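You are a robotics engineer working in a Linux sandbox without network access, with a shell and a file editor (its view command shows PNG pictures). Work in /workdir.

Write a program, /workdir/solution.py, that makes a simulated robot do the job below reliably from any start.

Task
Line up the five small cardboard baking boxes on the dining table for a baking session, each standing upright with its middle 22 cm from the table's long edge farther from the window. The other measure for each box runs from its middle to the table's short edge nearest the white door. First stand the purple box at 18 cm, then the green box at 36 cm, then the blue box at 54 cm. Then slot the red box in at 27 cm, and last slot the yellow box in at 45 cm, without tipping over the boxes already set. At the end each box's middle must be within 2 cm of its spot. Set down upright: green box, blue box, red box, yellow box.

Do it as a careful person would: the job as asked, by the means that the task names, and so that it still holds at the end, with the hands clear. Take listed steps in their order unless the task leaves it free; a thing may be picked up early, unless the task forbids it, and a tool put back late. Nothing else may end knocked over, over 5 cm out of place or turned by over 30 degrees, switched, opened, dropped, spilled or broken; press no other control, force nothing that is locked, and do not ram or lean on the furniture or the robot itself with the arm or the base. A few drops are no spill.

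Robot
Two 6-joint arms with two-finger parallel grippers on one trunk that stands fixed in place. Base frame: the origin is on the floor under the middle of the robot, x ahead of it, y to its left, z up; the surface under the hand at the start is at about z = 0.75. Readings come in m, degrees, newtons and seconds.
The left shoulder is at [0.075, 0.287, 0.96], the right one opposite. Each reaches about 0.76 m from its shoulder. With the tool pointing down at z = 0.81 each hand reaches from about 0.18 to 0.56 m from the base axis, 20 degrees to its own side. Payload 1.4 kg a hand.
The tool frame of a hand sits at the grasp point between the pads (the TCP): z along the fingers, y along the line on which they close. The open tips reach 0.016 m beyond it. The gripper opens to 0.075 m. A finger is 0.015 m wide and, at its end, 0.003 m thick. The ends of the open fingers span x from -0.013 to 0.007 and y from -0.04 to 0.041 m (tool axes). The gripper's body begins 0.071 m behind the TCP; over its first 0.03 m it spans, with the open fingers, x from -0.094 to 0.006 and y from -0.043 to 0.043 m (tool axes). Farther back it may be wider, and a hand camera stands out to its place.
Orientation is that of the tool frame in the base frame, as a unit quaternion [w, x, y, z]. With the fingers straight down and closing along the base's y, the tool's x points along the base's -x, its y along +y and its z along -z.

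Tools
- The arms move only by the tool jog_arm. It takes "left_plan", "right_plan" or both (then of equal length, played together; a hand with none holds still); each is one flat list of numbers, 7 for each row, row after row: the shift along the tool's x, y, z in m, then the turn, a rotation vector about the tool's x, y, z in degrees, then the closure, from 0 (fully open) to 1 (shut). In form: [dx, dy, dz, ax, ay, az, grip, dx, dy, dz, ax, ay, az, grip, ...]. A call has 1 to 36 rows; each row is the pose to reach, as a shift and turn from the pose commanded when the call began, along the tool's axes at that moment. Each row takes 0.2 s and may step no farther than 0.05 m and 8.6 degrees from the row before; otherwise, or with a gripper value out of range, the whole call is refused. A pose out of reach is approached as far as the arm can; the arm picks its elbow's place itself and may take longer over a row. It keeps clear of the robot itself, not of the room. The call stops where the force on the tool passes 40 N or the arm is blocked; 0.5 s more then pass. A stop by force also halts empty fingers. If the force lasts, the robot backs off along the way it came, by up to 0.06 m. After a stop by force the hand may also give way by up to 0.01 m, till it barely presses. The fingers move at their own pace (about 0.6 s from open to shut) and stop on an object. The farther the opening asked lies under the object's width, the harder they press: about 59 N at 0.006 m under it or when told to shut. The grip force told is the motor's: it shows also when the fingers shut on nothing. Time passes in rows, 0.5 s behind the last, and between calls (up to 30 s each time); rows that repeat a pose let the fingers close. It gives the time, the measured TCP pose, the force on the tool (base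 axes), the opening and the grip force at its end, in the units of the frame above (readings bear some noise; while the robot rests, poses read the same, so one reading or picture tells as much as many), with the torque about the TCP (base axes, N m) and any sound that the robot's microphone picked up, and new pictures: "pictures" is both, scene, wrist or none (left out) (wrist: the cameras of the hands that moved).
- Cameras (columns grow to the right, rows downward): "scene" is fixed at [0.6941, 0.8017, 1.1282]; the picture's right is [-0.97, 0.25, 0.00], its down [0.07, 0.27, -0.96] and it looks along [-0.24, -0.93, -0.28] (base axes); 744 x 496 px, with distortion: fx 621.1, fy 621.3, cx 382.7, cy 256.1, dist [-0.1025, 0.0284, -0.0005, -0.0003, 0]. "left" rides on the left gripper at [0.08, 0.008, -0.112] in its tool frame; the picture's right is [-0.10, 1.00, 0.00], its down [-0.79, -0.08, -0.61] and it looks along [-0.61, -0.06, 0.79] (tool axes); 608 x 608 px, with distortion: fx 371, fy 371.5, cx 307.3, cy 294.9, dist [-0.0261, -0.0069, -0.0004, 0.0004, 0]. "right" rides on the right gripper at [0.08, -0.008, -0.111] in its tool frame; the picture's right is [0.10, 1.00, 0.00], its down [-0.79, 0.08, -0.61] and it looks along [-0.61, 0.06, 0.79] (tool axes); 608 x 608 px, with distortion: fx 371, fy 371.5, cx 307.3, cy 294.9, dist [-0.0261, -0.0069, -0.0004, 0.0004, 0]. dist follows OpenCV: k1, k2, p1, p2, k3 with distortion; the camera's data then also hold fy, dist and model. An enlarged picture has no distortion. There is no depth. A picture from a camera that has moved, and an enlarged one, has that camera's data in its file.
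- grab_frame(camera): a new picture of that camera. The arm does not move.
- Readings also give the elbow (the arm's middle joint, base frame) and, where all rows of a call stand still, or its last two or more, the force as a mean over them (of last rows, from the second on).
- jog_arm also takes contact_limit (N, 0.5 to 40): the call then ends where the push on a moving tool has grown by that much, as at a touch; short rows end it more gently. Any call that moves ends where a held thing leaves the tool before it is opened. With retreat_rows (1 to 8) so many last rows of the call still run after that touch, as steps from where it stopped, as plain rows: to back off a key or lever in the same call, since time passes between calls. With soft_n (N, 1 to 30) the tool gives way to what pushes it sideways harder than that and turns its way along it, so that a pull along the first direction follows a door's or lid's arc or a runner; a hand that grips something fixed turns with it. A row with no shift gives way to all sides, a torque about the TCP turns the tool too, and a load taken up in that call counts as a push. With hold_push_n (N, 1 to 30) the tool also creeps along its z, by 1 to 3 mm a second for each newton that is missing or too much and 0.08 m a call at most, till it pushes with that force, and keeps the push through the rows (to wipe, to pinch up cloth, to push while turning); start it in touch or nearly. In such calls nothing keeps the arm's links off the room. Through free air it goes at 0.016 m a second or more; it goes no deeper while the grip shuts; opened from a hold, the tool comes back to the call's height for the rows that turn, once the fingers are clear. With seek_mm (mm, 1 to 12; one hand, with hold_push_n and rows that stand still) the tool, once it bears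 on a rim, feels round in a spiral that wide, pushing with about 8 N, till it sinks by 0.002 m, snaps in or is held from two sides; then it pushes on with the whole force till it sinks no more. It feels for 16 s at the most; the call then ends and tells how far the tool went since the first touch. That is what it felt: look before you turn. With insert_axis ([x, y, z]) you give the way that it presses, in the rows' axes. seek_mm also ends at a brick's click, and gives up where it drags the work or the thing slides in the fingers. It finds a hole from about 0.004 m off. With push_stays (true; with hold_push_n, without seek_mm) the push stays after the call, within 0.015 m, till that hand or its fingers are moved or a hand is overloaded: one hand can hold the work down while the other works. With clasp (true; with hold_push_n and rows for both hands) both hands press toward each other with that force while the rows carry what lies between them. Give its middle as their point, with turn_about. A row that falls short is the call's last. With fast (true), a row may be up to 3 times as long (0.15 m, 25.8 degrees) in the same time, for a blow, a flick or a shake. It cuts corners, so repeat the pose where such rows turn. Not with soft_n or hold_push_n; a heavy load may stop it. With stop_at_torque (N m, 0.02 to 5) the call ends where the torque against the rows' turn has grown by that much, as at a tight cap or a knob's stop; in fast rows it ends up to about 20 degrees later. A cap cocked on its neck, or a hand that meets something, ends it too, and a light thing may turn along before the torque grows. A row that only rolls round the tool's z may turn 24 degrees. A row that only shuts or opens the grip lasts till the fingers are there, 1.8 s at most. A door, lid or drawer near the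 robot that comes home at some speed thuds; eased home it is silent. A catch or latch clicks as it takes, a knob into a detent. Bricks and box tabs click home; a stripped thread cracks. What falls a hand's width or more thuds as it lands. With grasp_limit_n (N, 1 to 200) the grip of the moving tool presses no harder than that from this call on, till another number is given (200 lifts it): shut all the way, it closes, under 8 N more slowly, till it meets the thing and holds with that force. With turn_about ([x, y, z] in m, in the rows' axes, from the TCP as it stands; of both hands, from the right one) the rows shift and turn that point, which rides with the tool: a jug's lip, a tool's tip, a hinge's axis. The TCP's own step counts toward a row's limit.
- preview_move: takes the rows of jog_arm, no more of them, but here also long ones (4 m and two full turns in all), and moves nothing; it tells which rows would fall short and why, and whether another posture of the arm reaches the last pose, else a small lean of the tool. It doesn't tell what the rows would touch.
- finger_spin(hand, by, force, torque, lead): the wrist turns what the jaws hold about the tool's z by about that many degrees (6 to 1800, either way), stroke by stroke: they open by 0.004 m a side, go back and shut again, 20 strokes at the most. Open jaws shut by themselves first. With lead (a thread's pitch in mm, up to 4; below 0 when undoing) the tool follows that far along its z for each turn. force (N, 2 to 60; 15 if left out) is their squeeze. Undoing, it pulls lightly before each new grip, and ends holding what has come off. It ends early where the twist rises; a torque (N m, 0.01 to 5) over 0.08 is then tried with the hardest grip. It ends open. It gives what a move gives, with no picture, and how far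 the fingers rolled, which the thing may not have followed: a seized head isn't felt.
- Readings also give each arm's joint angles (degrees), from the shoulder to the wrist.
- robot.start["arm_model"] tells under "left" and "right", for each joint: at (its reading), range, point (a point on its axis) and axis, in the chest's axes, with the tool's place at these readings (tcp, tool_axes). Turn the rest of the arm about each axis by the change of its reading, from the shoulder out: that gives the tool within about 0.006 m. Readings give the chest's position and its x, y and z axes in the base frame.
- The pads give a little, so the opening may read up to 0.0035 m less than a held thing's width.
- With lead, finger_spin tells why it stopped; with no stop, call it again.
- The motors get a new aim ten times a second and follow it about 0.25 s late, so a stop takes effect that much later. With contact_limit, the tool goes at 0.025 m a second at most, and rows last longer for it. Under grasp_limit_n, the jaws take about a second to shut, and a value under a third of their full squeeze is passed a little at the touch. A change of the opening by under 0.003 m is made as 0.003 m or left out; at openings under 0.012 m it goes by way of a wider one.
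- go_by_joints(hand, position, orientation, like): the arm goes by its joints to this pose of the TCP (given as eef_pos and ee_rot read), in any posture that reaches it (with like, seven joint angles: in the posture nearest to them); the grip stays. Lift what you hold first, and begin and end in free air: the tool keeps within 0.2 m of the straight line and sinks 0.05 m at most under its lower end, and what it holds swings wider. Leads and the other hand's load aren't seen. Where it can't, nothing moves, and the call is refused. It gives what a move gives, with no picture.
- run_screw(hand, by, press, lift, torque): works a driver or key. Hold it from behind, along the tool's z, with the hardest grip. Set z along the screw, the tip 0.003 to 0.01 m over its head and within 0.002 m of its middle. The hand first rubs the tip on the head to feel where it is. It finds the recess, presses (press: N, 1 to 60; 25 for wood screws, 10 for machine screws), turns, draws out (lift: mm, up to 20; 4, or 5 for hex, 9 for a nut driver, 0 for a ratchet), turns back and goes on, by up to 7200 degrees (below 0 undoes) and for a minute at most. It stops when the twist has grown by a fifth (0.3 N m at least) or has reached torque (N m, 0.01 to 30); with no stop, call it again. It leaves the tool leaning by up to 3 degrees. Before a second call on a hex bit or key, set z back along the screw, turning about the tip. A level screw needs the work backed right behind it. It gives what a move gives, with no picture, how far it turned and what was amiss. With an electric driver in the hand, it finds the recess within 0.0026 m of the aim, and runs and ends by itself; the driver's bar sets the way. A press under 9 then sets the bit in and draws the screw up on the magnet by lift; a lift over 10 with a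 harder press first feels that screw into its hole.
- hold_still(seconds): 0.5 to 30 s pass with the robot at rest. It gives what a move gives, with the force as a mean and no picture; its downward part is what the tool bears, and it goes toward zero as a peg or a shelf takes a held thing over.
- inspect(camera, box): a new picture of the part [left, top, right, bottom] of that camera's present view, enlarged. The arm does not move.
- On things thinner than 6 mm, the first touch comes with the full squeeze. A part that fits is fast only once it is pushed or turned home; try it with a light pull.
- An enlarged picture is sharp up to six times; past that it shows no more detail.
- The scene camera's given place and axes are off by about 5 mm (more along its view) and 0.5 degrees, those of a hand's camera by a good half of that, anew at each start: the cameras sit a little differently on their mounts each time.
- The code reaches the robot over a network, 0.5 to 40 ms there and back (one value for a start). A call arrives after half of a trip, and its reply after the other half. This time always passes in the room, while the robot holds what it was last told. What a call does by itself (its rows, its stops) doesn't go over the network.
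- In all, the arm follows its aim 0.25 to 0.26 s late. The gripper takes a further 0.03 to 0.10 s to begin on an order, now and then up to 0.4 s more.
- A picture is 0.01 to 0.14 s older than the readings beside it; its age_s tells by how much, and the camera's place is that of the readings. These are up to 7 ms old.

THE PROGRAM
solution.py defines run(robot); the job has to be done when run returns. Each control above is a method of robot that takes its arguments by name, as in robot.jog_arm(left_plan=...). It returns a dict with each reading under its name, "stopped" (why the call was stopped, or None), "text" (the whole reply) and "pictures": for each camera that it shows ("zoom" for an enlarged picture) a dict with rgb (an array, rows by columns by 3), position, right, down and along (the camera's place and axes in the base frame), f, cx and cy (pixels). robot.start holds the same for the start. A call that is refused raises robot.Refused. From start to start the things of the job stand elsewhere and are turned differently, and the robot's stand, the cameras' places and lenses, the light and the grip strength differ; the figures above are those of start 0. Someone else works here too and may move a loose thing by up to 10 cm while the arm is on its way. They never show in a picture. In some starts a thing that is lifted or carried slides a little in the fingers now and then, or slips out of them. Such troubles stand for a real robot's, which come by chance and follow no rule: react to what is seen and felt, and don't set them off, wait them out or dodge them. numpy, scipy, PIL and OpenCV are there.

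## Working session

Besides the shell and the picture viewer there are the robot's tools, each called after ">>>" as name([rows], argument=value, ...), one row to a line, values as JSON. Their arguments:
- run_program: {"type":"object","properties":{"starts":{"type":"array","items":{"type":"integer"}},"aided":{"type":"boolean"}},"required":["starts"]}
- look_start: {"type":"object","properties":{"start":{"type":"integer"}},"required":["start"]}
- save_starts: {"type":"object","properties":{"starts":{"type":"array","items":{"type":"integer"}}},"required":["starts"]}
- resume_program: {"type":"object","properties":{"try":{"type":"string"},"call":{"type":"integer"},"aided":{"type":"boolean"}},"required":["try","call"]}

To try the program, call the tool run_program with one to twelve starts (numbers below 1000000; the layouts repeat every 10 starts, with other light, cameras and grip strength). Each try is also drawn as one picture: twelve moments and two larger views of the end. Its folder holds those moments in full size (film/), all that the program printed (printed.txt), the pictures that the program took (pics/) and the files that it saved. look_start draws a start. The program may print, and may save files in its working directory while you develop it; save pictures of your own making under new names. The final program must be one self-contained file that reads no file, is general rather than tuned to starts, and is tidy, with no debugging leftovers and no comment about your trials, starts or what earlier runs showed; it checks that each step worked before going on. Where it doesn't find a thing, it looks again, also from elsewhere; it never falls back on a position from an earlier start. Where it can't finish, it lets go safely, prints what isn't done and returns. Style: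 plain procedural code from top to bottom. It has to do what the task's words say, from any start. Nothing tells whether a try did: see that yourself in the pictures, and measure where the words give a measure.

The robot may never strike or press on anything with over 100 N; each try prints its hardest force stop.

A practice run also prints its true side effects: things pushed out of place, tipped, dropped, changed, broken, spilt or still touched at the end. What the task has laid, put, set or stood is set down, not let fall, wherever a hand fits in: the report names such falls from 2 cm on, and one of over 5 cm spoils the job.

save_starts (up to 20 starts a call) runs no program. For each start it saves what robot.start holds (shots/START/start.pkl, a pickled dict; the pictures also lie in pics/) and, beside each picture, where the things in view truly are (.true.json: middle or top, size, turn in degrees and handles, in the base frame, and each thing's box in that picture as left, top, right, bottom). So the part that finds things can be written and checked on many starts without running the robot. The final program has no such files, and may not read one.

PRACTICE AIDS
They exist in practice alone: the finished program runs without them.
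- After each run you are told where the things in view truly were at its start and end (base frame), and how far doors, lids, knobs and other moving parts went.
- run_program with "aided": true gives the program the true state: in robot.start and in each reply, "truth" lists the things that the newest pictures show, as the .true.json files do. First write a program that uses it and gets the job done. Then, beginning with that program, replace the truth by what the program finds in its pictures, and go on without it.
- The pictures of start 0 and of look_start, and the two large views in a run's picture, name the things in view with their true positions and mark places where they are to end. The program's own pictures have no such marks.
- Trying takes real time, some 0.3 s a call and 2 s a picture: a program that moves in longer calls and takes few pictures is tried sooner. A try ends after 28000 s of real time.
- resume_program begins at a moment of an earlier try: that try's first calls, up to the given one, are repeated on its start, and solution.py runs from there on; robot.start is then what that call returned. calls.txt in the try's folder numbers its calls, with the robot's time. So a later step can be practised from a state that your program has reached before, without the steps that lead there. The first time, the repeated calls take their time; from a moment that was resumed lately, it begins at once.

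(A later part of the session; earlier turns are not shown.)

```bash
cd /workdir/dev; cat p3a_col.py p3b_find.py p4_fit.py
```

```text
# ---------------------------------------------------------------- finding a box by its colour

# A look is the mean, spread and correlations of log(red / green), log(blue / green) and log(brightness),
# each taken against the table's wood in the same picture. Only the boxes' upright sides are told by colour,
# since their tops mirror the window.
SIDE_LOOK = {
    "purple": ((0.22, 0.50, -0.77), (0.06, 0.12, 0.19), (-0.39, -0.28, 0.32)),
    "green": ((-0.29, -0.13, -1.03), (0.11, 0.11, 0.27), (-0.68, -0.03, 0.17)),
    "blue": ((-0.44, 0.60, -0.66), (0.10, 0.09, 0.23), (-0.68, -0.24, 0.13)),
    "red": ((0.74, 0.40, -0.58), (0.09, 0.10, 0.24), (0.15, -0.42, 0.32)),
    "yellow": ((0.06, -1.02, -0.39), (0.06, 0.44, 0.29), (-0.29, -0.48, 0.82)),
}
ROOM_LOOK = [
    (0.37, ((0.00, 0.00, 0.03), (0.03, 0.06, 0.10), (-0.88, -0.80, 0.75))),
    (0.25, ((-0.01, -0.04, -0.08), (0.04, 0.05, 0.14), (-0.54, -0.29, 0.84))),
    (0.23, ((-0.06, 0.11, 0.11), (0.09, 0.12, 0.26), (-0.87, -0.67, 0.88))),
    (0.14, ((-0.02, -0.02, -0.48), (0.13, 0.17, 0.37), (-0.48, -0.19, 0.15))),
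    (0.01, ((0.37, -0.91, -0.76), (0.12, 0.45, 0.34), (-0.12, -0.67, 0.48))),
]


def density(tones, look):
    mean, spread, (ab, ac, bc) = look
    covariance = np.array([[1, ab, ac], [ab, 1, bc], [ac, bc, 1]]) * np.outer(spread, spread)
    whiten = np.linalg.inv(np.linalg.cholesky(covariance))
    distance = (((tones - np.float32(mean)) @ np.float32(whiten.T)) ** 2).sum(-1)
    return np.float32(np.linalg.det(whiten) / (2 * np.pi) ** 1.5) * np.exp(-0.5 * np.minimum(distance, 80))


def add_evidence(view):
    """For each box, two half-size maps: how much a pixel speaks for its plain side, and for its other faces."""
    log = np.log(cv2.GaussianBlur(view["rgb"].astype(np.float32), (0, 0), 1.0)[::2, ::2] + 10)
    free = view["free"][::2, ::2]
    tones = np.dstack([log[..., 0] - log[..., 1], log[..., 2] - log[..., 1], log.mean(2)])
    rows = len(tones) * 3 // 7
    upper = tones[:rows][free[:rows] > 0]
    wood = upper[(upper[:, 0] > 0.1) & (upper[:, 0] < 0.45) & (upper[:, 1] < -0.1) & (upper[:, 1] > -0.6)]
    tones -= np.median(wood if len(wood) > 200 else upper, axis=0)
    room = sum(share * density(tones, look) for share, look in ROOM_LOOK) + 0.01
    view["evidence"] = {}
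    for name, look in SIDE_LOOK.items():
        side = np.clip(np.log(density(tones, look) / room + 1e-6), -1.5, 3)
        other = 0.5 * np.maximum(side, 0) - 0.5 * room / (room + 15)
        view["evidence"][name] = np.array([side, other], np.float32)


def cover(view, maps, centres, rotations, count):
    """For many box poses at once: the evidence summed over the pixels that the box would cover."""
    spots = np.c_[(np.arange(count) + 0.5) / count, (np.arange(count) * 0.618034 + 0.5) % 1] * 2 - 1
    axes = (view["pose"][:3, :3].T @ rotations).astype(np.float32)
    middles = unapply(view["pose"], centres).astype(np.float32)
    eye = -np.einsum("nij,ni->nj", axes, middles)
    total = np.zeros(len(centres))
    for axis in range(3):
        others = [a for a in range(3) if a != axis]
        sign = np.sign(eye[:, axis])
        face = middles + (sign * HALF[axis])[:, None] * axes[:, :, axis]
        local = face[:, None] + np.float32(spots * HALF[others]) @ axes[:, :, others].transpose(0, 2, 1)
        pixels = to_pixels(view, local) / 2
        plain = (axis != 1) & (sign * rotations[:, 2, axis] < 0.7)
        evidence = np.where(plain[:, None], sample(maps[0], pixels), sample(maps[1], pixels))
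        height = np.maximum(np.abs(eye[:, axis]) - HALF[axis], 0)
        area = 4 * HALF[others].prod() / count * view["focal"].prod() * height
        total += area * (evidence / np.maximum(local[..., 2], 0.03) ** 3).sum(1)
    return total


def unblocked(view, name, blockers):
    """The evidence maps of a box, without the gripper, and with nothing against it where other boxes stand."""
    shown = np.ones(view["free"].shape, np.uint8)
    for frame in blockers:
        local = unapply(view["pose"], apply(frame, CORNERS))
        if local[:, 2].min() > 0.02:
            paint(view, shown, local, 0)
    maps = view["evidence"][name] * view["free"][::2, ::2]
    return np.where((shown[::2, ::2] > 0) | (maps > 0), maps, 0).astype(np.float32)


def polish(view, maps, frame, spread):
    """Random search for the best covering pose near frame; spread is given along and about the box's own axes."""
    rng = np.random.default_rng(0)
    mean, covariance = np.zeros(6), np.eye(6)
    count = 233 if np.linalg.norm(frame[:3, 3] - view["pose"][:3, 3]) < 0.3 else 89
    for _ in range(7):
        steps = rng.multivariate_normal(mean, covariance, 120)
        steps[0] = mean
        centres, rotations = apply(frame, steps[:, :3] * spread[:3]), frame[:3, :3] @ turn(steps[:, 3:] * spread[3:])
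        scores = cover(view, maps, centres, rotations, count)
        scores -= 0.005 * abs(scores.max()) * (steps ** 2).sum(1)
        best = steps[np.argsort(-scores)[:14]]
        covariance = 0.25 * covariance + 0.75 * (best - mean).T @ (best - mean) / len(best)
        mean = best.mean(0)
    return frame @ pose(mean[:3] * spread[:3], turn(mean[3:] * spread[3:]))


def sweep(view, name, rest=np.eye(3)):
    """The most promising poses, anywhere on the table, of a box that rests on it with the given rotation."""
    maps = unblocked(view, name, [])
    height = np.abs(rest[2]) @ HALF
    centres = np.array([[x, y, TABLE_Z + height] for x in np.arange(0.15, 0.9, 0.01) for y in np.arange(-0.6, 0.5, 0.01)])
    near_colour = cv2.dilate(cv2.erode(maps[0], np.ones((2, 2), np.uint8)), np.ones((21, 21), np.uint8))
    column = centres[:, None] + np.array([[0, 0, -1], [0, 0, 0], [0, 0, 1]]) * height
    seen = (unapply(view["pose"], centres)[:, 2] > 0.02) & (sample(near_colour, project(view, column) / 2).max(1) > 2)
    centres = centres[seen]
    if not len(centres):
        return []
    rotations = turn(np.outer(np.arange(-90, 90, 15) * DEG, [0, 0, 1])) @ rest
    scores = np.array([cover(view, maps, centres, np.repeat(each[None], len(centres), 0), 21) for each in rotations])
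    guesses = []
    for _ in range(3):
        top = scores.max()
        if top < 400:
            break
        distance = np.linalg.norm(centres - centres[scores.max(0).argmax()], axis=1)
        nearby = scores * (distance < 0.09)
        for i in np.argsort(-nearby.max(1))[:7]:
            if nearby[i].max() > 0.6 * top:
                guesses.append(pose(centres[nearby[i].argmax()], rotations[i]))
        scores[:, distance < 0.09] = 0
    return guesses


# ---------------------------------------------------------------- fitting boxes, table and cameras to edges

def hidden(view, points, blockers, margin=0.0):
    """Which points lie behind one of the boxes or the robot's platform, seen from the camera."""
    result = np.zeros(points.shape[:-1], bool)
    for frame, half in [(frame, HALF + margin) for frame in blockers] + [(pose(PLATFORM), PLATFORM_HALF + 0.007)]:
        eye = unapply(frame, view["pose"][:3, 3])
        ray = unapply(frame, points) - eye
        ray = np.where(np.abs(ray) < 1e-9, 1e-9, ray)
        near, far = (-half - eye) / ray, (half - eye) / ray
        enter, leave = np.minimum(near, far).max(-1), np.maximum(near, far).min(-1)
        result |= (enter < leave) & (enter < 1) & (leave > 0)
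    return result


def box_edges(view, frame):
    """End points (box frame) of the edges that face the camera, without those of distant faces seen edge-on."""
    eye = unapply(frame, view["pose"][:3, 3])
    scale = view["focal"][0] / (eye @ eye)
    edges = []
    for along in range(3):
        a, b = [axis for axis in range(3) if axis != along]
        for sign_a, sign_b in itertools.product((-1, 1), repeat=2):
            width_a = (sign_a * eye[a] - HALF[a]) * 2 * HALF[b] * scale
            width_b = (sign_b * eye[b] - HALF[b]) * 2 * HALF[a] * scale
            if max(width_a, width_b) < 4 or 1 < min(width_a, width_b) < 4 and np.linalg.norm(eye) > 0.25:
                continue
            ends = np.zeros((2, 3))
            ends[:, a], ends[:, b] = sign_a * HALF[a], sign_b * HALF[b]
            ends[:, along] = -HALF[along] + 0.004, HALF[along] - 0.004
            edges.append(ends)
    return edges


def cut(edges, length):
    """Cuts edges into short pieces, each as a row of points."""
    pieces = []
    for start, end in edges:
        count = max(2, round(np.linalg.norm(end - start) / length))
        steps = (np.arange(count * 10) + 0.5) / (count * 10)
        pieces.append((start + steps[:, None] * (end - start)).reshape(count, 10, 3))
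    return np.concatenate(pieces)


def find_edges(view, body, pieces, blockers, reach, contrast):
    """Looks for a colour step within reach pixels of each piece of edge. Returns the marks that it finds."""
    points = apply(body["pose"], pieces)
    pixels = project(view, points)
    seen = (sample(view["free"], pixels) > 0.99) & ~hidden(view, points, blockers, 0.002)
    seen &= unapply(view["pose"], points)[..., 2] > 0.03
    keep = seen.sum(1) >= 6
    marks = {"view": view, "body": body, "tried": int(keep.sum()), "in_view": keep.mean(),
             "point": np.zeros((0, 3)), "normal": np.zeros((0, 2)), "place": np.zeros(0)}
    if not keep.any():
        return marks
    pieces, pixels, weight = pieces[keep], pixels[keep], seen[keep] / seen[keep].sum(1, keepdims=True)
    tangent = pixels[:, -1] - pixels[:, 0]
    normal = tangent[:, ::-1] * [1, -1] / (np.linalg.norm(tangent, axis=1, keepdims=True) + 1e-9)
    offsets = np.arange(-reach - 1.5, reach + 1.6, 0.5)
    across = pixels[:, :, None] + offsets[:, None] * normal[:, None, None]
    profile = np.einsum("ps,psoc->poc", weight, sample(view["lab"], across))
    slope = np.linalg.norm(profile[:, 4:] - profile[:, :-4], axis=2)
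    before, middle, after, offsets = slope[:, :-2], slope[:, 1:-1], slope[:, 2:], offsets[3:-3]
    peak = (middle >= before) & (middle > after) & (middle > contrast)
    score = peak * np.minimum(middle, 6 * contrast) * np.exp(-0.5 * (offsets / (0.7 * reach)) ** 2)
    rows, best = np.arange(len(score)), score.argmax(1)
    before, middle, after = before[rows, best], middle[rows, best], after[rows, best]
    shift = offsets[best] + 0.25 * (after - before) / np.maximum(2 * middle - before - after, 1e-6)
    found = score.max(1) > 0
    point = np.einsum("ps,psc->pc", weight, pieces)
    place = (project(view, apply(body["pose"], point)) * normal).sum(1) + shift
    marks.update(point=point[found], normal=normal[found], place=place[found])
    return marks


def misfit(marks):
    pixels = project(marks["view"], apply(marks["body"]["pose"], marks["point"]))
    return (pixels * marks["normal"]).sum(1) - marks["place"]


def adjust(all_marks, items, tolerance, rounds, noise=None):
    """Robust least squares for the poses of the items (views, boxes, table), each with its prior.

    Marks that are off by much more than tolerance count for little; noise is their accuracy (both in pixels).
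    """
    slot = {id(item): slice(6 * i, 6 * i + 6) for i, item in enumerate(items)}
    for _ in range(rounds):
        normal_matrix, gradient = np.zeros((6 * len(items),) * 2), np.zeros(6 * len(items))
        for item in items:
            part = slot[id(item)]
            normal_matrix[part, part] += item["trust"]
            gradient[part] += item["trust"] @ difference(item["pose"], item["prior"])
        for marks in all_marks:
            view, body = marks["view"], marks["body"]
            points = apply(body["pose"], marks["point"])
            local = unapply(view["pose"], points)
            sideways = marks["normal"] * view["focal"] / local[:, 2:]
            pull = np.c_[sideways, -(sideways * local[:, :2]).sum(1) / local[:, 2]] @ view["pose"][:3, :3].T
            jacobian = np.zeros((len(points), len(gradient)))
            for item, sign in ((body, 1), (view, -1)):
                if id(item) in slot:
                    jacobian[:, slot[id(item)]] = sign * np.c_[pull, np.cross(points - item["pose"][:3, 3], pull)]
            error = misfit(marks)
            weight = 1 / (1 + (error / tolerance) ** 2) ** 2 / (noise or tolerance) ** 2
            normal_matrix += jacobian.T @ (jacobian * weight[:, None])
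            gradient += jacobian.T @ (weight * error)
        step = -np.linalg.solve(normal_matrix, gradient)
        for item in items:
            item["pose"] = nudged(item["pose"], step[slot[id(item)]])


def reconcile(all_marks, items):
    """Adjusts the items to marks that were found one box at a time."""
    for tolerance in (100, 20, 6, 2):
        adjust(all_marks, items, tolerance, 3, 1.5)


def trust(metres, degrees):
    spread = np.r_[np.broadcast_to(metres, 3), np.broadcast_to(degrees, 3) * DEG]
    return np.diag(1 / spread ** 2)


def box_marks(view, box, blockers, reach):
    edges = box_edges(view, box["pose"]) or [np.zeros((2, 3))]
    distance = np.linalg.norm(box["pose"][:3, 3] - view["pose"][:3, 3])
    return find_edges(view, box, cut(edges, np.clip(0.07 * distance, 0.01, 0.025)), blockers, reach, 2.0)


def agreement(marks):
    """How many of the pieces of edge were found where the model puts them."""
    return float(np.exp(-0.5 * (misfit(marks) / 1.1) ** 4).sum())


def convincing(marks, share=0.7):
    return agreement(marks) >= max(8, share * marks["tried"])


def beyond_doubt(marks):
    return agreement(marks) >= max(15, 0.8 * marks["tried"]) and marks["in_view"] > 0.55


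def merit(marks):
    return (agreement(marks) / (marks["tried"] + 2)) ** 2 * max(marks["colour"], 1)


def fit_edges(view, maps, start, guess, spread, blockers, first_reach):
    """Draws a box from start onto the picture's edges; it is expected within spread (own axes) of guess."""
    own_axes = np.kron(np.eye(2), guess[:3, :3])
    box = {"pose": start, "prior": guess, "trust": own_axes @ trust(spread[:3], spread[3:] / DEG) @ own_axes.T}
    for reach in np.geomspace(first_reach, 3, 4):
        adjust([box_marks(view, box, blockers, reach)], [box], 0.55 * reach - 0.65, 3)
    colour = cover(view, maps, box["pose"][None, :3, 3], box["pose"][None, :3, :3], 610)[0]
    return dict(box_marks(view, box, blockers, 3), colour=colour)


def lock_on(view, name, guess, spread, blockers):
    """Fits one box to one picture, first by colour and then by edges. Returns its marks, or None."""
    eye = view["pose"][:3, 3]
    distance = np.linalg.norm(guess[:2, 3] - eye[:2])
    maps = unblocked(view, name, [frame for frame in blockers if np.linalg.norm(frame[:2, 3] - eye[:2]) < distance + 0.02])
    by_colour = polish(view, maps, guess, spread)
    reach = np.clip(0.008 * view["focal"][0] / np.linalg.norm(guess[:3, 3] - eye), 8, 22)
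    deeper = np.r_[0.04 * (by_colour[:3, 3] - eye), 0, 0, 0]
    fits = []
    for start, share in ((by_colour, 0.5), (by_colour, 1), (guess, 1), (nudged(by_colour, deeper), 0.5),
                         (nudged(by_colour, -deeper), 0.5)):
        fits.append(fit_edges(view, maps, start, guess, spread, blockers, share * reach))
        marks = max(fits, key=merit)
        if convincing(marks, 0.9) or marks["tried"] < 5 or len(fits) >= 3 and agreement(marks) < 0.35 * marks["tried"]:
            break
    return marks if convincing(marks) and marks["colour"] > 400 else None


def best_lock(view, name, guesses, spread, blockers):
    found = []
    for guess in guesses:
        marks = lock_on(view, name, guess, spread, blockers)
        if marks and beyond_doubt(marks) and convincing(marks, 0.88):
            return marks
        found += [marks] if marks else []
    return max(found, key=merit, default=None)


def table_marks(view, table, blockers, reach):
    """Marks on the table's near long edge and left short edge, taken only where the camera is over the top."""
    eye = unapply(table["pose"], view["pose"][:3, 3])
    edges = []
    if eye[0] > 0.015:
        edges.append(np.array([[0, -0.03, 0], [0, -0.66, 0]]))
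    if eye[1] < -0.015:
        edges.append(np.array([[0.03, 0, 0], [0.66, 0, 0]]))
    pieces = cut(edges or [np.zeros((2, 3))], 0.035) + [ROUNDING, -ROUNDING, -ROUNDING]
    return find_edges(view, table, pieces, blockers if edges else [pose(view["pose"][:3, 3])], reach, 6.0)


def table_line(view, outward, start, span, blockers):
    """Walks outward over the table top, along many rays, to the first strong change of colour on each.

    Returns the straight line through most of these places as (votes, point, outward direction).
    """
    sideways = np.cross([0, 0, 1], outward)
    points = start + np.arange(0, 0.4, 0.002)[:, None, None] * outward + np.linspace(-span, span, 80)[:, None] * sideways
    pixels = project(view, points)
    seen = (sample(view["free"], pixels) > 0.99) & ~hidden(view, points, blockers, 0.012)
    seen &= unapply(view["pose"], points)[..., 2] > 0.05
    colour = sample(view["lab"], pixels)
    wood = np.median(view["lab"][:len(view["lab"]) * 3 // 7:4, ::4], axis=(0, 1))
    on_wood = seen & (np.linalg.norm(colour - wood, axis=2) < 22)
    change = np.linalg.norm(colour[:-4] - colour[4:], axis=2) * (on_wood[:-4] & seen[4:])
    peaks = (change[1:-1] > 12) & (change[1:-1] >= np.maximum(change[:-2], change[2:]))
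    rays = np.flatnonzero(peaks.any(0))
    rim = points[peaks.argmax(0)[rays] + 3, rays]
    best = (0, start, outward)
    for angle in np.arange(-20, 20.1, 0.5) * DEG if len(rim) else []:
        way = turn([0, 0, angle]) @ outward
        close = np.exp(-0.5 * ((rim @ way - (rim @ way)[:, None]) / 0.002) ** 2)
        votes = close.sum(1)
        if votes.max() > best[0]:
            best = (votes.max(), close[votes.argmax()] @ rim / votes.max(), way)
    return best
```

```bash
cd /workdir/dev; cat p5_world.py
```

```text
# ---------------------------------------------------------------- keeping track of the table and the boxes

ORDER = ["purple", "green", "blue", "red", "yellow"]
FROM_SHORT_EDGE = {"purple": 0.18, "green": 0.36, "blue": 0.54, "red": 0.27, "yellow": 0.45}
FROM_LONG_EDGE = 0.22
FREE = trust([0.2, 0.2, 0.0003], [0.05, 0.05, 60])          # rests on the table, anywhere
FIXED = trust(0.0001, 0.01)
SETTLED = trust([0.0015, 0.0015, 0.0003], [0.05, 0.05, 0.7])
LOOSE_SPREAD = np.r_[0.012, 0.010, 0.008, np.array([2.5, 2.5, 6]) * DEG]
TIGHT_SPREAD = np.r_[0.007, 0.007, 0.007, np.array([1, 1, 2.5]) * DEG]
HELD_SPREAD = np.r_[0.008, 0.004, 0.012, np.array([2, 7, 2]) * DEG]


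def new_world(reply):
    return {
        "reply": reply,         # the newest readings
        "table": None,          # the pose of the table's near left corner
        "boxes": {},            # name -> pose, for the boxes that rest on the table
        "unseen": set(ORDER),   # the boxes that the last look round did not show
        "held": None,           # the job of the box in a hand, with the box's pose in the tool frame as "grip"
        "grasps": [],           # (hand, tool pose) of the grasps tried so far
        "offset": {},           # hand -> the step from the pose that it reads to where it is seen to be
        "command": {},          # hand -> the pose last commanded, which the soft arm trails
        "closure": {hand: 0.0 for hand in SIDE},
    }


def hand_pose(world, hand):
    return nudged(read_tool(world["reply"], hand), world["offset"].get(hand, np.zeros(6)))


def as_read(world, hand, frame):
    """What the hand reads when it truly is at frame."""
    return nudged(frame, -world["offset"].get(hand, np.zeros(6)))


def held_pose(world):
    return hand_pose(world, world["held"]["hand"]) @ world["held"]["grip"]


def placed_view(world, hand):
    """The hand's newest picture, with the camera where the readings and the hand's known offset put it."""
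    view = make_view(world["reply"], hand)
    add_evidence(view)
    view["pose"] = view["prior"] = hand_pose(world, hand) @ view["mount"]
    view["trust"] = trust(0.005, 0.8) if hand in world["offset"] else trust(0.006, 2.5)
    return view


def note_offset(world, view):
    world["offset"][view["hand"]] = difference(view["pose"] @ np.linalg.inv(view["mount"]), view["tool"])


def on_table(frame):
    """The nearest pose in which the box rests flat on the table."""
    axis = np.abs(frame[2, :3]).argmax()
    up = frame[:3, axis] * np.sign(frame[2, axis])
    return pose([frame[0, 3], frame[1, 3], TABLE_Z + HALF[axis]], turn(np.cross(up, [0, 0, 1])) @ frame[:3, :3])


def others(frames, name):
    return [frame for key, frame in frames.items() if key != name]


def refit(views, bodies, table, seen_in, extra_blockers=()):
    """Measures the edges anew and adjusts cameras, boxes and table together. Returns the last marks by view and name."""
    items = views + list(bodies.values()) + ([table] if table else [])
    for reach, tolerance in ((4, 1.5), (3, 1), (2.5, 0.8)):
        frames = {name: body["pose"] for name, body in bodies.items()}
        marks = {(i, name): box_marks(views[i], bodies[name], others(frames, name) + list(extra_blockers), reach)
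                 for i, name in seen_in}
        if table:
            blockers = list(frames.values()) + list(extra_blockers)
            marks.update({(i, "table"): table_marks(view, table, blockers, 1.5 * reach) for i, view in enumerate(views)})
        adjust(list(marks.values()), items, tolerance, 4)
    return marks


def align(view, frames):
    """Moves a view to where the boxes' edges fit its picture best. Returns whether they fit well there."""
    fits = []
    turns = turn(np.random.default_rng(0).normal(0, 2.2 * DEG, (70, 3)))
    for start in [view["pose"]] + [view["prior"] @ pose([0, 0, 0], each) for each in turns]:
        trial = dict(view, pose=start)
        for reach in (8, 5, 3, 3):
            marks = [box_marks(trial, {"pose": frame}, others(frames, name), reach) for name, frame in frames.items()]
            adjust(marks, [trial], 0.55 * reach - 0.65, 2)
        fits.append((sum(map(agreement, marks)) / (sum(each["tried"] for each in marks) + 4), trial["pose"]))
        if fits[-1][0] > 0.84:
            break
    share, view["pose"] = max(fits, key=lambda fit: fit[0])
    return share > 0.72


def find_corner(views, blockers):
    """The pose of the table's near left corner. Shadows and the platform make lines too, but only inside the rims."""
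    rims = []
    for outward, start, span in (([-1.0, 0, 0], [0.42, 0.0, TABLE_Z], 0.3), ([0, 1.0, 0], [0.45, 0.15, TABLE_Z], 0.22)):
        lines = []
        for view in views:
            votes, point, way = table_line(view, np.array(outward), np.array(start), span, blockers)
            if votes >= 14 and (point - view["pose"][:3, 3]) @ way > 0.015:
                lines.append((votes + 1000 * (point - start) @ way, point[:2], way[:2]))
        if not lines:
            return None
        rims.append(max(lines, key=lambda line: line[0]))
    (_, on_long, out_long), (_, on_short, out_short) = rims
    if abs(out_long @ out_short) > 0.07:
        return None
    corner = np.linalg.solve([out_long, out_short], [out_long @ on_long, out_short @ on_short])
    inward = np.array([out_short[1], -out_short[0]]) - out_long
    return pose([*corner, TABLE_Z], turn([0, 0, np.arctan2(inward[1], inward[0])]))


def map_boxes(views):
    """Finds the boxes by colour in each view and fits them to all views together. Returns them by name."""
    bodies, locks = {}, []
    for name in ORDER:
        found = [best_lock(view, name, sweep(view, name), LOOSE_SPREAD, []) for view in views]
        found = [marks for marks in found if marks]
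        groups = [[marks for marks in found if alike(marks["body"]["pose"], first["body"]["pose"], 0.06, 12)] for first in found]
        if groups:
            group = max(groups, key=lambda group: sum(2 * agreement(marks) - marks["tried"] for marks in group))
            frame = on_table(max(group, key=merit)["body"]["pose"])
            bodies[name] = {"pose": frame, "prior": frame, "trust": FREE}
            locks += [dict(marks, body=bodies[name]) for marks in group]
    reconcile(locks, views + list(bodies.values()))
    return bodies


def map_scene(world, views):
    """Builds the map from several views. Returns how many of them bear out the less well seen of the table's two rims."""
    for view in views:
        view["pose"] = view["prior"]
    bodies = map_boxes(views)
    if not bodies:
        return 0
    for _ in range(2):
        frames = {name: body["pose"] for name, body in bodies.items()}
        aligned = [view for view in views if align(view, frames)]
        marks = refit(aligned, bodies, None, list(itertools.product(range(len(aligned)), bodies)))
    seen_in = [key for key in marks if convincing(marks[key])]
    blockers = [body["pose"] for body in bodies.values()]
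    corner = find_corner(aligned, blockers)
    if corner is None:
        return 0
    table = {"pose": corner, "prior": corner, "trust": FREE}
    for reach in (12, 8):
        adjust([table_marks(view, table, blockers, reach) for view in aligned], [table], reach / 2, 6)
    marks = refit(aligned, bodies, table, seen_in)
    world.update(table=table["pose"], boxes={name: bodies[name]["pose"] for _, name in seen_in})
    world["unseen"] = set(ORDER) - set(world["boxes"])
    for view in reversed(aligned):
        note_offset(world, view)
    fitting = [marks[i, "table"]["point"][np.abs(misfit(marks[i, "table"])) < 1.5] for i in range(len(aligned))]
    return min(sum((np.abs(points[:, axis]) < 0.01).sum() >= 4 for points in fitting) for axis in range(2))


def alike(a, b, metres, degrees):
    step = difference(a, b)
    return np.linalg.norm(step[:3]) < metres and np.linalg.norm(step[3:]) < degrees * DEG


def measure_grip(world, view):
    """Finds how the held box sits in the fingers, where it may have slid or swung. Returns whether it is seen there."""
    held = world["held"]
    tool = hand_pose(world, held["hand"])
    guess = tool @ held["grip"]
    whole = dict(view, free=view["free_of_body"])
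    blockers = list(world["boxes"].values())
    maps = unblocked(whole, held["name"], [])
    fits = []
    for (swing, aside), slide in itertools.product(((0, 0), (0, -0.004), (0, 0.004), (-9, 0), (9, 0)),
                                                   (0, 0.005, 0.01, 0.015, 0.02, 0.026, -0.005)):
        swung = tool @ pose([0, aside, 0], turn([0, swing * DEG, 0])) @ held["grip"]
        fits.append(fit_edges(whole, maps, raised(swung, -slide), guess, HELD_SPREAD, blockers, 14))
    marks = max(fits, key=merit)
    if convincing(marks):
        held["grip"] = np.linalg.inv(tool) @ marks["body"]["pose"]
    return convincing(marks)


def recognise(world, view, name, blockers, anywhere):
    """The marks of a box in a view, where it is known to stand or, if the picture leaves no doubt, at a new place."""
    known = world["boxes"].get(name)
    marks = None if known is None else lock_on(view, name, known, TIGHT_SPREAD, blockers)
    if anywhere and not marks:
        marks = best_lock(view, name, sweep(view, name), LOOSE_SPREAD, blockers)
    if marks and known is not None and alike(marks["body"]["pose"], known, 0.03, 8):
        return dict(marks, body={"pose": known, "prior": known, "trust": SETTLED}, sure=beyond_doubt(marks))
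    if marks and anywhere and beyond_doubt(marks):
        frame = on_table(marks["body"]["pose"])
        return dict(marks, body={"pose": frame, "prior": frame, "trust": FREE}, sure=True)
    return None


def observe(world, hand):
    """Updates the boxes and the hand's offset from the hand's newest picture. Returns the boxes that it showed."""
    view = placed_view(world, hand)
    held, known = world["held"], world["boxes"]
    shown = {held["name"]} if held and measure_grip(world, view) else set()
    locks = {}
    for anywhere in (False, True):
        carried = [held_pose(world)] if held else []
        for name in ORDER:
            if name not in locks and not (held and name == held["name"]):
                locks[name] = recognise(world, view, name, others(known, name) + carried, anywhere)
        locks = {name: marks for name, marks in locks.items() if marks}
        reconcile(list(locks.values()), [view] + [marks["body"] for marks in locks.values()])
        note_offset(world, view)
    bodies = {}
    for name, marks in locks.items():
        body = marks["body"]
        if alike(body["pose"], body["prior"], 0.004, 2) and convincing(marks):
            bodies[name] = body
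        elif marks["sure"]:
            bodies[name], body["trust"] = body, FREE
    reconcile([locks[name] for name in bodies], [view] + list(bodies.values()))
    table = {"pose": world["table"], "prior": world["table"], "trust": FIXED}
    unseen = [frame for name, frame in known.items() if name not in bodies]
    marks = refit([view], bodies, table if len(bodies) >= 2 else None, [(0, name) for name in bodies], unseen + carried)
    for name, body in bodies.items():
        if convincing(marks[0, name], 0.6):
            known[name] = body["pose"]
            shown.add(name)
    note_offset(world, view)
    return shown
```

```bash
cd /workdir/dev; cat p6_plan.py
```

```text
# ---------------------------------------------------------------- planning grasps and routes

GRASPS = [(0.026, 0.0, 0.0), (0.021, 0.012, 0.5), (0.016, 0.024, 1.5)]   # under the top, off the middle, cost
HOVER = 0.10                            # where the straight approach begins
LIFTS = np.array([0.0, 0.025, 0.04, 0.06, 0.16])   # a box travels low, and over the others only if it must
LIFT_COST = np.array([1.0, 1.0, 2.0, 8.0, 25.0])
WORK_AREA = np.array([[0.07, -0.75], [0.52, -0.06]])   # the stretch round the row, from the table's corner
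GRID = 0.01
REGRASP_COST = 3.0
BOX_MARGIN = 0.015                      # room for the soft joints' straying, round the carried box
CAMERA = np.array([0.087, 0.0, -0.121])  # the middle of a hand camera's housing, in the tool frame
RIM = [(x, y) for x in np.linspace(-1, 1, 7) for y in (-1, 1)] + [(-1, 0), (1, 0)]
BOX_POINTS = np.r_[np.array([(x, y, -1) for x, y in RIM]) * HALF, CORNERS[1::2]]


def yaw_of(frame):
    return np.arctan2(frame[1, 0], frame[0, 0])


def spot(world, name):
    return world["table"] @ pose([FROM_LONG_EDGE, -FROM_SHORT_EDGE[name], HALF[2]])


def spare_reach(hand, positions, rotation):
    """From the arm's geometry: above 0 where it reaches these tool poses, and 1 or more where it does so with ease."""
    upper_arm, forearm, wrist_link = 0.264, 0.2523, 0.0738
    positions = positions - [0.06, 0.3 * SIDE[hand], 0.96]
    wrist, camera = positions + rotation @ [-0.044, 0, -0.1667], positions + rotation @ CAMERA
    radius = np.linalg.norm(wrist[..., :2], axis=-1)
    outward = wrist[..., :2] / radius[..., None]
    lean = np.arctan2(outward @ rotation[:2, 2], -rotation[2, 2])
    ahead, above = radius - 0.02 - wrist_link * np.sin(lean), wrist[..., 2] + wrist_link * np.cos(lean)
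    stretch = np.hypot(ahead, above)
    bend = np.arccos(np.clip((stretch ** 2 - upper_arm ** 2 - forearm ** 2) / (2 * upper_arm * forearm), -1, 1))
    shoulder = np.arctan2(ahead, above) - np.arctan2(forearm * np.sin(bend), upper_arm + forearm * np.cos(bend))
    wrist_bend = 166.2 - (lean + shoulder + bend) / DEG
    radial = np.concatenate([outward * np.cos(lean)[..., None], np.sin(lean)[..., None]], axis=-1)
    roll = np.arctan2(radial @ rotation[:, 1], -radial @ rotation[:, 0]) / DEG
    return np.minimum.reduce([(0.506 - stretch) / 0.03, (stretch - 0.17) / 0.05, (86 - np.abs(wrist_bend)) / 6,
                              (114 - np.abs(roll)) / 10, (np.linalg.norm(camera[..., :2], axis=-1) - 0.09) / 0.02])


def hand_balls(opening):
    """The outer sides of the fingers, the gripper's body and the camera, as balls (x, y, z, radius) in the tool frame."""
    balls = [(*CAMERA + [0, y, 0], 0.026) for y in (-0.008, 0.008)] + [(*CAMERA - [0.032, 0, 0], 0.018)]
    balls += [(x, y, -0.071, 0) for x in (-0.094, 0.007) for y in (-0.065, 0, 0.065)]
    for z in np.linspace(0.016, -0.064, 9):
        outer = opening / 2 + min(0.003 + 0.32 * (0.016 - z), 0.025)
        balls += [(x, y, z, 0) for x in (-0.01 - 0.9 * (0.016 - z), 0.007) for y in (-outer, outer)]
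    return np.array(balls)


def clearance(points, radii, boxes):
    """The smallest gap between a set of balls (last but one axis) and the boxes or the robot's platform."""
    gap = np.full(points.shape[:-2], np.inf)
    for frame, half in [(frame, HALF) for frame in boxes] + [(pose(PLATFORM), PLATFORM_HALF)]:
        beyond = np.abs(unapply(frame, points)) - half
        distance = np.sqrt((np.maximum(beyond, 0) ** 2).sum(-1)) + np.minimum(beyond.max(-1), 0)
        gap = np.minimum(gap, (distance - radii).min(-1))
    return gap


def strain(gap, spare):
    """The cost per metre of moving with this gap to other things and this much reach to spare."""
    cost = 1 + 4 * np.exp(np.minimum((0.013 - gap) / 0.005, 20)) + 3 * np.maximum(1 - spare, 0) ** 2
    return np.where((gap > -0.004) & (spare > 0), cost, np.inf)


def backed_off(tool, distance):
    """The tool drawn back from a grasp, halfway between straight up and along its fingers."""
    way = np.array([0, 0, 1]) - tool[:3, 2]
    return pose(tool[:3, 3] + distance * way / np.linalg.norm(way), tool[:3, :3])


def approach(tool):
    return [backed_off(tool, distance) for distance in np.linspace(0, HOVER, 11)]


def best_opening(tool, boxes):
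    """(cost, opening) for the straight way to or from a grasp: wide where there is room, less beside a neighbour."""
    options = []
    for opening in (0.075, 0.068, 0.062, 0.057, 0.053):
        balls = hand_balls(opening)
        gaps = clearance(np.array([apply(frame, balls[:, :3]) for frame in approach(tool)]), balls[:, 3], boxes)
        options.append((HOVER * strain(gaps, 1).mean() + 0.3 * ((0.075 - opening) / 0.015) ** 2, opening))
    return min(options)


def plan_route(world, job, now):
    """The cheapest way for the box of a job from its pose now to where it is set down, as (cost, poses of the box).

    With the aim "spot" that is its spot, or else a place nearer to it for a new grasp. With "aside" it is a place
    clear of the other boxes' spots, and with "down" the nearest free place.
    """
    name, hand, grip = job["name"], job["hand"], job["grip"]
    goal, boxes = spot(world, name), others(world["boxes"], name)
    low = np.minimum(world["table"][:2, 3] + WORK_AREA[0] - now[:2, 3], -0.02)
    high = np.maximum(world["table"][:2, 3] + WORK_AREA[1] - now[:2, 3], 0.02)
    xs, ys = (now[i, 3] + GRID * np.arange(np.ceil(low[i] / GRID), high[i] / GRID) for i in range(2))
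    yaws = np.linspace(yaw_of(goal), yaw_of(now), 1 + int(abs(yaw_of(goal) - yaw_of(now)) / (8 * DEG) + 0.6))
    nodes = np.stack(np.meshgrid(xs, ys, TABLE_Z + HALF[2] + LIFTS, yaws, indexing="ij"), axis=-1)

    balls = hand_balls(2 * HALF[1])
    shape = np.r_[unapply(grip, balls[:, :3]), BOX_POINTS]
    radii = np.r_[balls[:, 3], np.full(len(BOX_POINTS), BOX_MARGIN)]
    gaps, spare = np.full(nodes.shape[:-1], -1.0), np.zeros(nodes.shape[:-1])
    for i, yaw in enumerate(yaws):
        centres, upright = nodes[:, :, :, i, :3], pose([0, 0, 0], turn([0, 0, yaw]))
        tool = as_read(world, hand, upright @ np.linalg.inv(grip))
        spare[..., i] = spare_reach(hand, centres + tool[:3, 3], tool[:3, :3])
        reached = spare[..., i] > 0
        gaps[reached, i] = clearance(np.float32(centres[reached][:, None] + apply(upright, shape)), radii, boxes)
    first = (np.abs(xs - now[0, 3]).argmin(), np.abs(ys - now[1, 3]).argmin(),
             np.abs(TABLE_Z + HALF[2] + LIFTS - now[2, 3]).argmin(), len(yaws) - 1)
    # Where a box starts or ends close to another, that much closeness has to be put up with.
    for end, gap in ((now, max(gaps[first], -0.02)), (goal, clearance(apply(goal, BOX_POINTS), BOX_MARGIN, boxes))):
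        nearness = np.maximum(1 - np.linalg.norm(nodes[..., :2] - end[:2, 3], axis=-1) / 0.05, 0)
        gaps += np.clip(0.008 - gap, 0, 0.025) * nearness
    cost = strain(gaps, spare) * LIFT_COST[:, None]
    cost[first] = min(cost[first], 50)

    index = np.arange(cost.size).reshape(cost.shape)
    links = [(index[:-1, :, 1:], index[1:, :, 1:]), (index[:, :-1, 1:], index[:, 1:, 1:]),
             (index[:-1, :-1, 1:], index[1:, 1:, 1:]), (index[:-1, 1:, 1:], index[1:, :-1, 1:]),
             (index[:, :, :-1], index[:, :, 1:]), (index[:, :, 1:, :-1], index[:, :, 1:, 1:])]
    a, b = (np.concatenate([link[end].ravel() for link in links]) for end in range(2))
    flat = nodes.reshape(-1, 4)
    weight = np.linalg.norm((flat[a] - flat[b]) * [1, 1, 1, 0.1], axis=1) * (cost.flat[a] + cost.flat[b]) / 2
    usable = np.isfinite(weight)
    graph = coo_matrix((weight[usable], (a[usable], b[usable])), shape=(cost.size, cost.size))
    total, previous = dijkstra(graph.tocsr(), directed=False, indices=index[first], return_predecessors=True)

    to_goal = np.linalg.norm(nodes[:, :, 0, :, :2] - goal[:2, 3], axis=-1) + 0.1 * np.abs(yaws - yaws[0])
    at_goal = np.unravel_index(to_goal.argmin(), to_goal.shape)
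    ending = 0.1 * cost[:, :, 0]
    if job["aim"] == "spot":
        ending += REGRASP_COST + 10 * to_goal
        ending[to_goal > np.linalg.norm(job["start"][:2, 3] - goal[:2, 3]) + 0.1 * abs(yaw_of(job["start"])) - 0.04] += 20
        ending[at_goal] = 0
    elif job["aim"] == "aside":
        spots = [spot(world, other) for other in ORDER if other != name]
        ending[clearance(nodes[:, :, 0, :, None, :3] + BOX_POINTS, 0, spots) < 0.035] += 20
    ending += total.reshape(cost.shape)[:, :, 0]
    last = np.unravel_index(ending.argmin(), ending.shape)
    if not np.isfinite(ending[last]):
        return np.inf, [on_table(now)]
    chain = [index[:, :, 0][last]]
    while previous[chain[-1]] >= 0:
        chain.append(previous[chain[-1]])
    route = [pose(node[:3], turn([0, 0, node[3]])) for node in flat[chain[::-1]]]
    return ending[last], route[:-1] + [goal if last == at_goal and job["aim"] == "spot" else route[-1]]


def plan_grasp(world, name, aim):
    """The job (hand, grip, opening and so on) with which the box is taken and carried most easily, or None."""
    box, boxes = world["boxes"][name], others(world["boxes"], name)
    options = []
    for hand, pitch, end_for_end, (depth, nearer, cost) in itertools.product(SIDE, range(0, 66, 5), (0, np.pi), GRASPS):
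        start = box @ pose([0, 0, 0], turn([0, 0, end_for_end]))
        tool = pose([-nearer, 0, HALF[2] - depth], tool_axes(0, pitch * DEG))
        read = np.array([as_read(world, hand, frame) for frame in approach(start @ tool)])
        cost += HOVER * strain(1, spare_reach(hand, read[:, :3, 3], read[0, :3, :3])).mean()
        if abs(yaw_of(start)) < 120 * DEG and np.isfinite(cost):
            tightness, opening = best_opening(start @ tool, boxes)
            job = {"name": name, "aim": aim, "hand": hand, "grip": np.linalg.inv(tool), "opening": opening, "start": start}
            repeats = sum(other == hand and alike(frame, start @ tool, 0.015, 7) for other, frame in world["grasps"])
            options.append((cost + tightness + 0.5 * repeats + 0.5 * ((pitch - 20) / 30) ** 2, job))
    shortest = np.linalg.norm(box[:2, 3] - spot(world, name)[:2, 3]) if aim == "spot" else 0
    best, lowest = None, 20
    for cost, job in sorted(options, key=lambda option: option[0]):
        if cost + shortest < lowest:
            cost += plan_route(world, job, job["start"])[0]
            if cost < lowest:
                best, lowest = job, cost
    return best
```

```bash
cd /workdir/dev; cat p7_act.py; cat tail.py
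```

```text
# ---------------------------------------------------------------- moving

FULL_OPENING = 0.075
GRIP_FORCE = 14
NEAT, GOOD_ENOUGH = 0.010, 0.016     # a box is set again once if it misses its spot by the first, always by the second
MOST_TRIES = 9


def station(x, y, z, yaw, pitch):
    return pose([x, y, z], tool_axes(yaw * DEG, pitch * DEG))


PARKED = {hand: station(0.27, 0.42 * side, 1.05, -25 * side, 25) for hand, side in SIDE.items()}
IN_FRONT = {hand: station(0.27, 0.2 * side, 1.08, -8 * side, 20) for hand, side in SIDE.items()}
ACROSS = [{"left": station(0.45, 0.21, 0.965, -98, 30), "right": station(0.33, -0.25, 1.05, 55, 16)},
          {"left": station(0.33, 0.25, 1.05, -55, 16), "right": station(0.45, -0.21, 0.965, 98, 30)}]
ELSEWHERE = [{hand: station(0.33, 0.15 * side, 1.14, 0, 35) for hand, side in SIDE.items()},
             {hand: station(0.42, 0.3 * side, 0.98, -92 * side, 25) for hand, side in SIDE.items()},
             {hand: station(0.33, 0.3 * side, 1.04, -45 * side, 16) for hand, side in SIDE.items()},
             {hand: station(0.30, 0.15 * side, 1.03, 35 * side, 16) for hand, side in SIDE.items()}]


def drive(robot, world, paths, pace=0.03, pictures="wrist"):
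    """Moves each hand smoothly through its list of true poses, at about pace metres a row.

    Returns whether the move ran to its end.
    """
    tracks, plans = {}, {}
    for hand, frames in paths.items():
        read = read_tool(world["reply"], hand)
        command = world["command"].get(hand, read)
        aims = [nudged(as_read(world, hand, frame), difference(command, read)) for frame in frames]
        track = np.array([difference(np.linalg.inv(command) @ aim, np.eye(4)) for aim in [command] + aims])
        steps = np.diff(track, axis=0)
        rows = np.maximum(np.linalg.norm(steps[:, :3], axis=1) / pace, np.linalg.norm(steps[:, 3:], axis=1) / (5 * DEG))
        tracks[hand] = track, np.r_[0, np.cumsum(rows + 1e-6)]
        world["command"][hand] = aims[-1]
    count = int(np.clip(np.ceil(max(rows[-1] for _, rows in tracks.values())), 2, 35))
    share = np.r_[np.arange(1, count + 1) / count, 1]
    share = share ** 2 * (3 - 2 * share)
    for hand, (track, rows) in tracks.items():
        plan = np.array([np.interp(share * rows[-1], rows, column) for column in track.T]).T
        plan = np.c_[plan[:, :3], plan[:, 3:] / DEG, np.full(len(plan), world["closure"][hand])]
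        plans[hand + "_plan"] = plan.ravel().tolist()
    reply = world["reply"] = robot.jog_arm(**plans, pictures=pictures)
    finished = not reply["stopped"] and "out of reach" not in reply["text"]
    if not finished:
        world["command"].update({hand: read_tool(reply, hand) for hand in paths})
    return finished


def set_fingers(robot, world, hand, opening):
    world["closure"][hand] = 1 - opening / FULL_OPENING
    plan = [0, 0, 0, 0, 0, 0, world["closure"][hand]]
    world["reply"] = robot.jog_arm(**{hand + "_plan": plan}, grasp_limit_n=GRIP_FORCE)


def grips_box(world, hand):
    return abs(world["reply"][hand + "_grip_width"] - 2 * HALF[1]) < 0.006


def withdraw(robot, world, hand):
    """Draws the open fingers up from a box; where the arm's reach ends, also back along the box."""
    target = backed_off(hand_pose(world, hand), HOVER)
    for _ in range(3):
        if drive(robot, world, {hand: [target]}, 0.015, "none"):
            return
        target = nudged(target, np.r_[0.04 * np.cross([0, 0, 1], target[:3, 1]), 0, 0, 0])


def look_from(robot, world, stations):
    world["closure"] = {hand: 0.0 for hand in SIDE}
    drive(robot, world, {hand: [frame] for hand, frame in stations.items()})


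def look_over(robot, world):
    """Looks at the boxes from the front, and from elsewhere till all have been seen."""
    world["unseen"] = set(ORDER)
    for stations in [IN_FRONT] + ELSEWHERE + ACROSS:
        look_from(robot, world, stations)
        for hand in stations:
            world["unseen"] -= observe(world, hand)
        if not world["unseen"]:
            return


def survey(robot, world):
    """Maps the table's edges and the boxes, from more places till two views bear out each edge and all boxes are found."""
    views = []
    for stations in [IN_FRONT] + ACROSS + ELSEWHERE:
        look_from(robot, world, stations)
        views += [placed_view(world, hand) for hand in stations]
        if len(views) >= 6 and map_scene(world, views) >= 2 and not world["unseen"]:
            return


def pick_up(robot, world, job):
    """Steers the open fingers round the box by the hand's camera and shuts them. Returns whether they hold it."""
    name, hand, tool = job["name"], job["hand"], np.linalg.inv(job["grip"])
    idle = "left" if hand == "right" else "right"
    play = job["opening"] / 2 - HALF[1]
    world["boxes"][name] = job["start"]
    world["grasps"].append((hand, job["start"] @ tool))
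    planned = dict(world["boxes"])
    world["closure"][hand] = 1 - job["opening"] / FULL_OPENING

    def aim(distance):
        return backed_off(world["boxes"][name] @ tool, distance)

    def error(distance):
        """How far the hand is from its aim: along the box, across it and in height."""
        return np.abs((hand_pose(world, hand) - aim(distance))[:3, 3] @ job["start"][:3, :3])

    def as_planned():
        return all(alike(world["boxes"][key], frame, 0.015, 6) for key, frame in planned.items())

    for distance in (HOVER, 1.4 * HOVER, 1.8 * HOVER):
        drive(robot, world, {hand: [aim(distance)], idle: [PARKED[idle]]})
        seen = name in observe(world, hand)
        if seen:
            break
    if not seen or not as_planned():
        return False
    for _ in range(4):
        drive(robot, world, {hand: [aim(0.06)]}, 0.015)
        if name not in observe(world, hand) or not as_planned():
            return False
        if np.all(error(0.06) < [0.010, 0.3 * play + 0.001, 0.012]):
            break
    for _ in range(3 if error(0.06)[1] < play else 0):
        finished = drive(robot, world, {hand: [aim(0)]}, 0.01)
        observe(world, hand)
        if not finished or np.all(error(0) < [0.008, 0.008, 0.005]) or error(0).max() > 0.025:
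            break
    if as_planned() and np.all(error(0) < [0.014, 0.012, 0.010]):
        grip = np.linalg.inv(hand_pose(world, hand)) @ world["boxes"][name]
        set_fingers(robot, world, hand, 0)
        if grips_box(world, hand):
            world["held"] = dict(job, grip=grip, hindered=0)
            del world["boxes"][name]
            return True
        set_fingers(robot, world, hand, job["opening"])
    withdraw(robot, world, hand)
    return False


def move_held(robot, world, frames, pace):
    """Takes the held box through these poses and looks at it. Returns whether it is still in the fingers."""
    held = world["held"]
    if not drive(robot, world, {held["hand"]: [frame @ np.linalg.inv(held["grip"]) for frame in frames]}, pace):
        held["hindered"] += 1
    if not grips_box(world, held["hand"]):
        return False
    observe(world, held["hand"])
    return True


def set_down(robot, world, place):
    """Lowers the held box till it is seen to stand on the table, or sinks no further."""
    for _ in range(4):
        before = held_pose(world)[2, 3]
        if not move_held(robot, world, [raised(place, -0.003)], 0.006):
            return
        if not place[2, 3] + 0.003 < held_pose(world)[2, 3] < before - 0.002:
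            return


def carry(robot, world):
    """Carries the held box in short stages, planning anew after each, and stands it on the table.

    If the box has slid far down in the fingers or the arm is hindered, it is set down early for a new grasp.
    """
    held = world["held"]
    place = on_table(held_pose(world))
    for _ in range(3):
        if not move_held(robot, world, [raised(place, LIFTS[1] + 0.004)], 0.008):
            return
        if held_pose(world)[2, 3] > place[2, 3] + LIFTS[1] - 0.007:
            break
    for stages in range(24):
        route = plan_route(world, held, held_pose(world))[1]
        depth = HALF[2] - np.linalg.inv(held["grip"])[2, 3]
        if (depth < 0.006 and len(route) > 8) or held["hindered"] >= 2 or stages > 18:
            held["aim"] = "down"
            route = plan_route(world, held, held_pose(world))[1]
        place = route[-1]
        stage = [frame for frame in route[1:] if frame[2, 3] > place[2, 3] + 0.01][:10]
        if len(route) <= 3 or not stage:
            break
        if not move_held(robot, world, stage, 0.011):
            return
    for _ in range(2):
        if np.linalg.norm(held_pose(world)[:2, 3] - place[:2, 3]) < 0.005:
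            break
        if not move_held(robot, world, [raised(place, LIFTS[1])], 0.008):
            return
    set_down(robot, world, place)


def let_go(robot, world):
    """Opens the fingers and draws them back from the box."""
    name, hand = world["held"]["name"], world["held"]["hand"]
    opening = max(best_opening(hand_pose(world, hand), list(world["boxes"].values()))[1], 0.057)
    world["boxes"][name] = on_table(held_pose(world))
    world["held"] = None
    set_fingers(robot, world, hand, opening)
    withdraw(robot, world, hand)


# ---------------------------------------------------------------- the job

def miss(world, name):
    """How far the box stands from its spot."""
    if name not in world["boxes"]:
        return np.inf
    return np.linalg.norm(world["boxes"][name][:3, 3] - spot(world, name)[:3, 3])


def move_box(robot, world, name):
    """One try at taking the box to its spot, or at clearing that spot. Returns False if no grasp was found."""
    place = apply(spot(world, name), BOX_POINTS + [0, 0, 0.01])
    in_the_way = [key for key, frame in world["boxes"].items() if key != name and clearance(place, 0, [frame]) < 0.012]
    job = plan_grasp(world, in_the_way[0], "aside") if in_the_way else plan_grasp(world, name, "spot")
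    if job and pick_up(robot, world, job):
        carry(robot, world)
        let_go(robot, world)
    return job is not None


def line_up(robot, world):
    """Does the job. Returns None, or what kept it from finishing."""
    survey(robot, world)
    if world["table"] is None:
        return "the table's edges were not found"
    tries, name = dict.fromkeys(ORDER, 0), None
    while True:
        waiting = [key for key in ORDER if miss(world, key) > (NEAT if key == name and tries[key] == 1 else GOOD_ENOUGH)]
        if not waiting:
            return None
        name = waiting[0]
        tries[name] += 1
        if name in world["unseen"]:
            return f"the {name} box was not found standing on the table"
        if tries[name] > MOST_TRIES:
            return f"the {name} box did not come to its spot in {MOST_TRIES} tries"
        if not move_box(robot, world, name):
            return f"no safe way was found to take the {name} box to its spot"
        look_over(robot, world)


def run(robot):
    world = new_world(robot.start)
    try:
        problem = line_up(robot, world)
    except robot.Refused as refusal:
        problem = f"a move was refused ({refusal})"
    if world["held"]:
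        set_down(robot, world, on_table(held_pose(world)))
        let_go(robot, world)
    for stations in (IN_FRONT, PARKED):
        drive(robot, world, {hand: [frame] for hand, frame in stations.items()}, pictures="none")
    left = [name for name in ORDER if name in world["unseen"] or miss(world, name) > GOOD_ENOUGH]
    if left:
        print(f"Not done: {problem or 'the last check failed'}. Not seen standing at their spots: {', '.join(left)}.")
    else:
        print("Done: all five boxes stand at their spots.")


# ======== development logging
import pickle as _pk, time as _tm, copy as _cp, traceback as _tb
_LOG = []
_real_run = run


class _Spy:
    def __init__(self, robot):
        self._r, self.start, self.Refused = robot, robot.start, robot.Refused

    def __getattr__(self, name):
        def call(**kw):
            reply = getattr(self._r, name)(**kw)
            keep = dict(reply)
            keep["pictures"] = {k: dict(p, rgb=cv2.imencode(".png", np.asarray(p["rgb"], np.uint8))[1]) for k, p in (reply.get("pictures") or {}).items()}
            _LOG.append(("call", name, kw, keep, [f.name for f in _tb.extract_stack() if f.name in _NAMES]))
            return reply
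        return call


def _snap(world):
    return _cp.deepcopy({k: v for k, v in world.items() if k != "reply"})


def _wrap(name):
    real = globals()[name]
    def wrapped(*a, **k):
        world = next(x for x in a if isinstance(x, dict) and "offset" in x)
        before, t = _snap(world), _tm.process_time()
        out = real(*a, **k)
        _LOG.append((name, [x for x in a if isinstance(x, (str, bool))], before, _snap(world), out, _tm.process_time() - t))
        return out
    globals()[name] = wrapped


_NAMES = {n for n, f in list(globals().items()) if callable(f) and getattr(f, "__module__", None) == __name__ and n[0] != "_"}
for _n in ("observe", "map_scene", "plan_grasp"):
    _wrap(_n)


def run(robot):
    try:
        _real_run(_Spy(robot))
    finally:
        _pk.dump(_LOG, open("log.pkl", "wb"))
```

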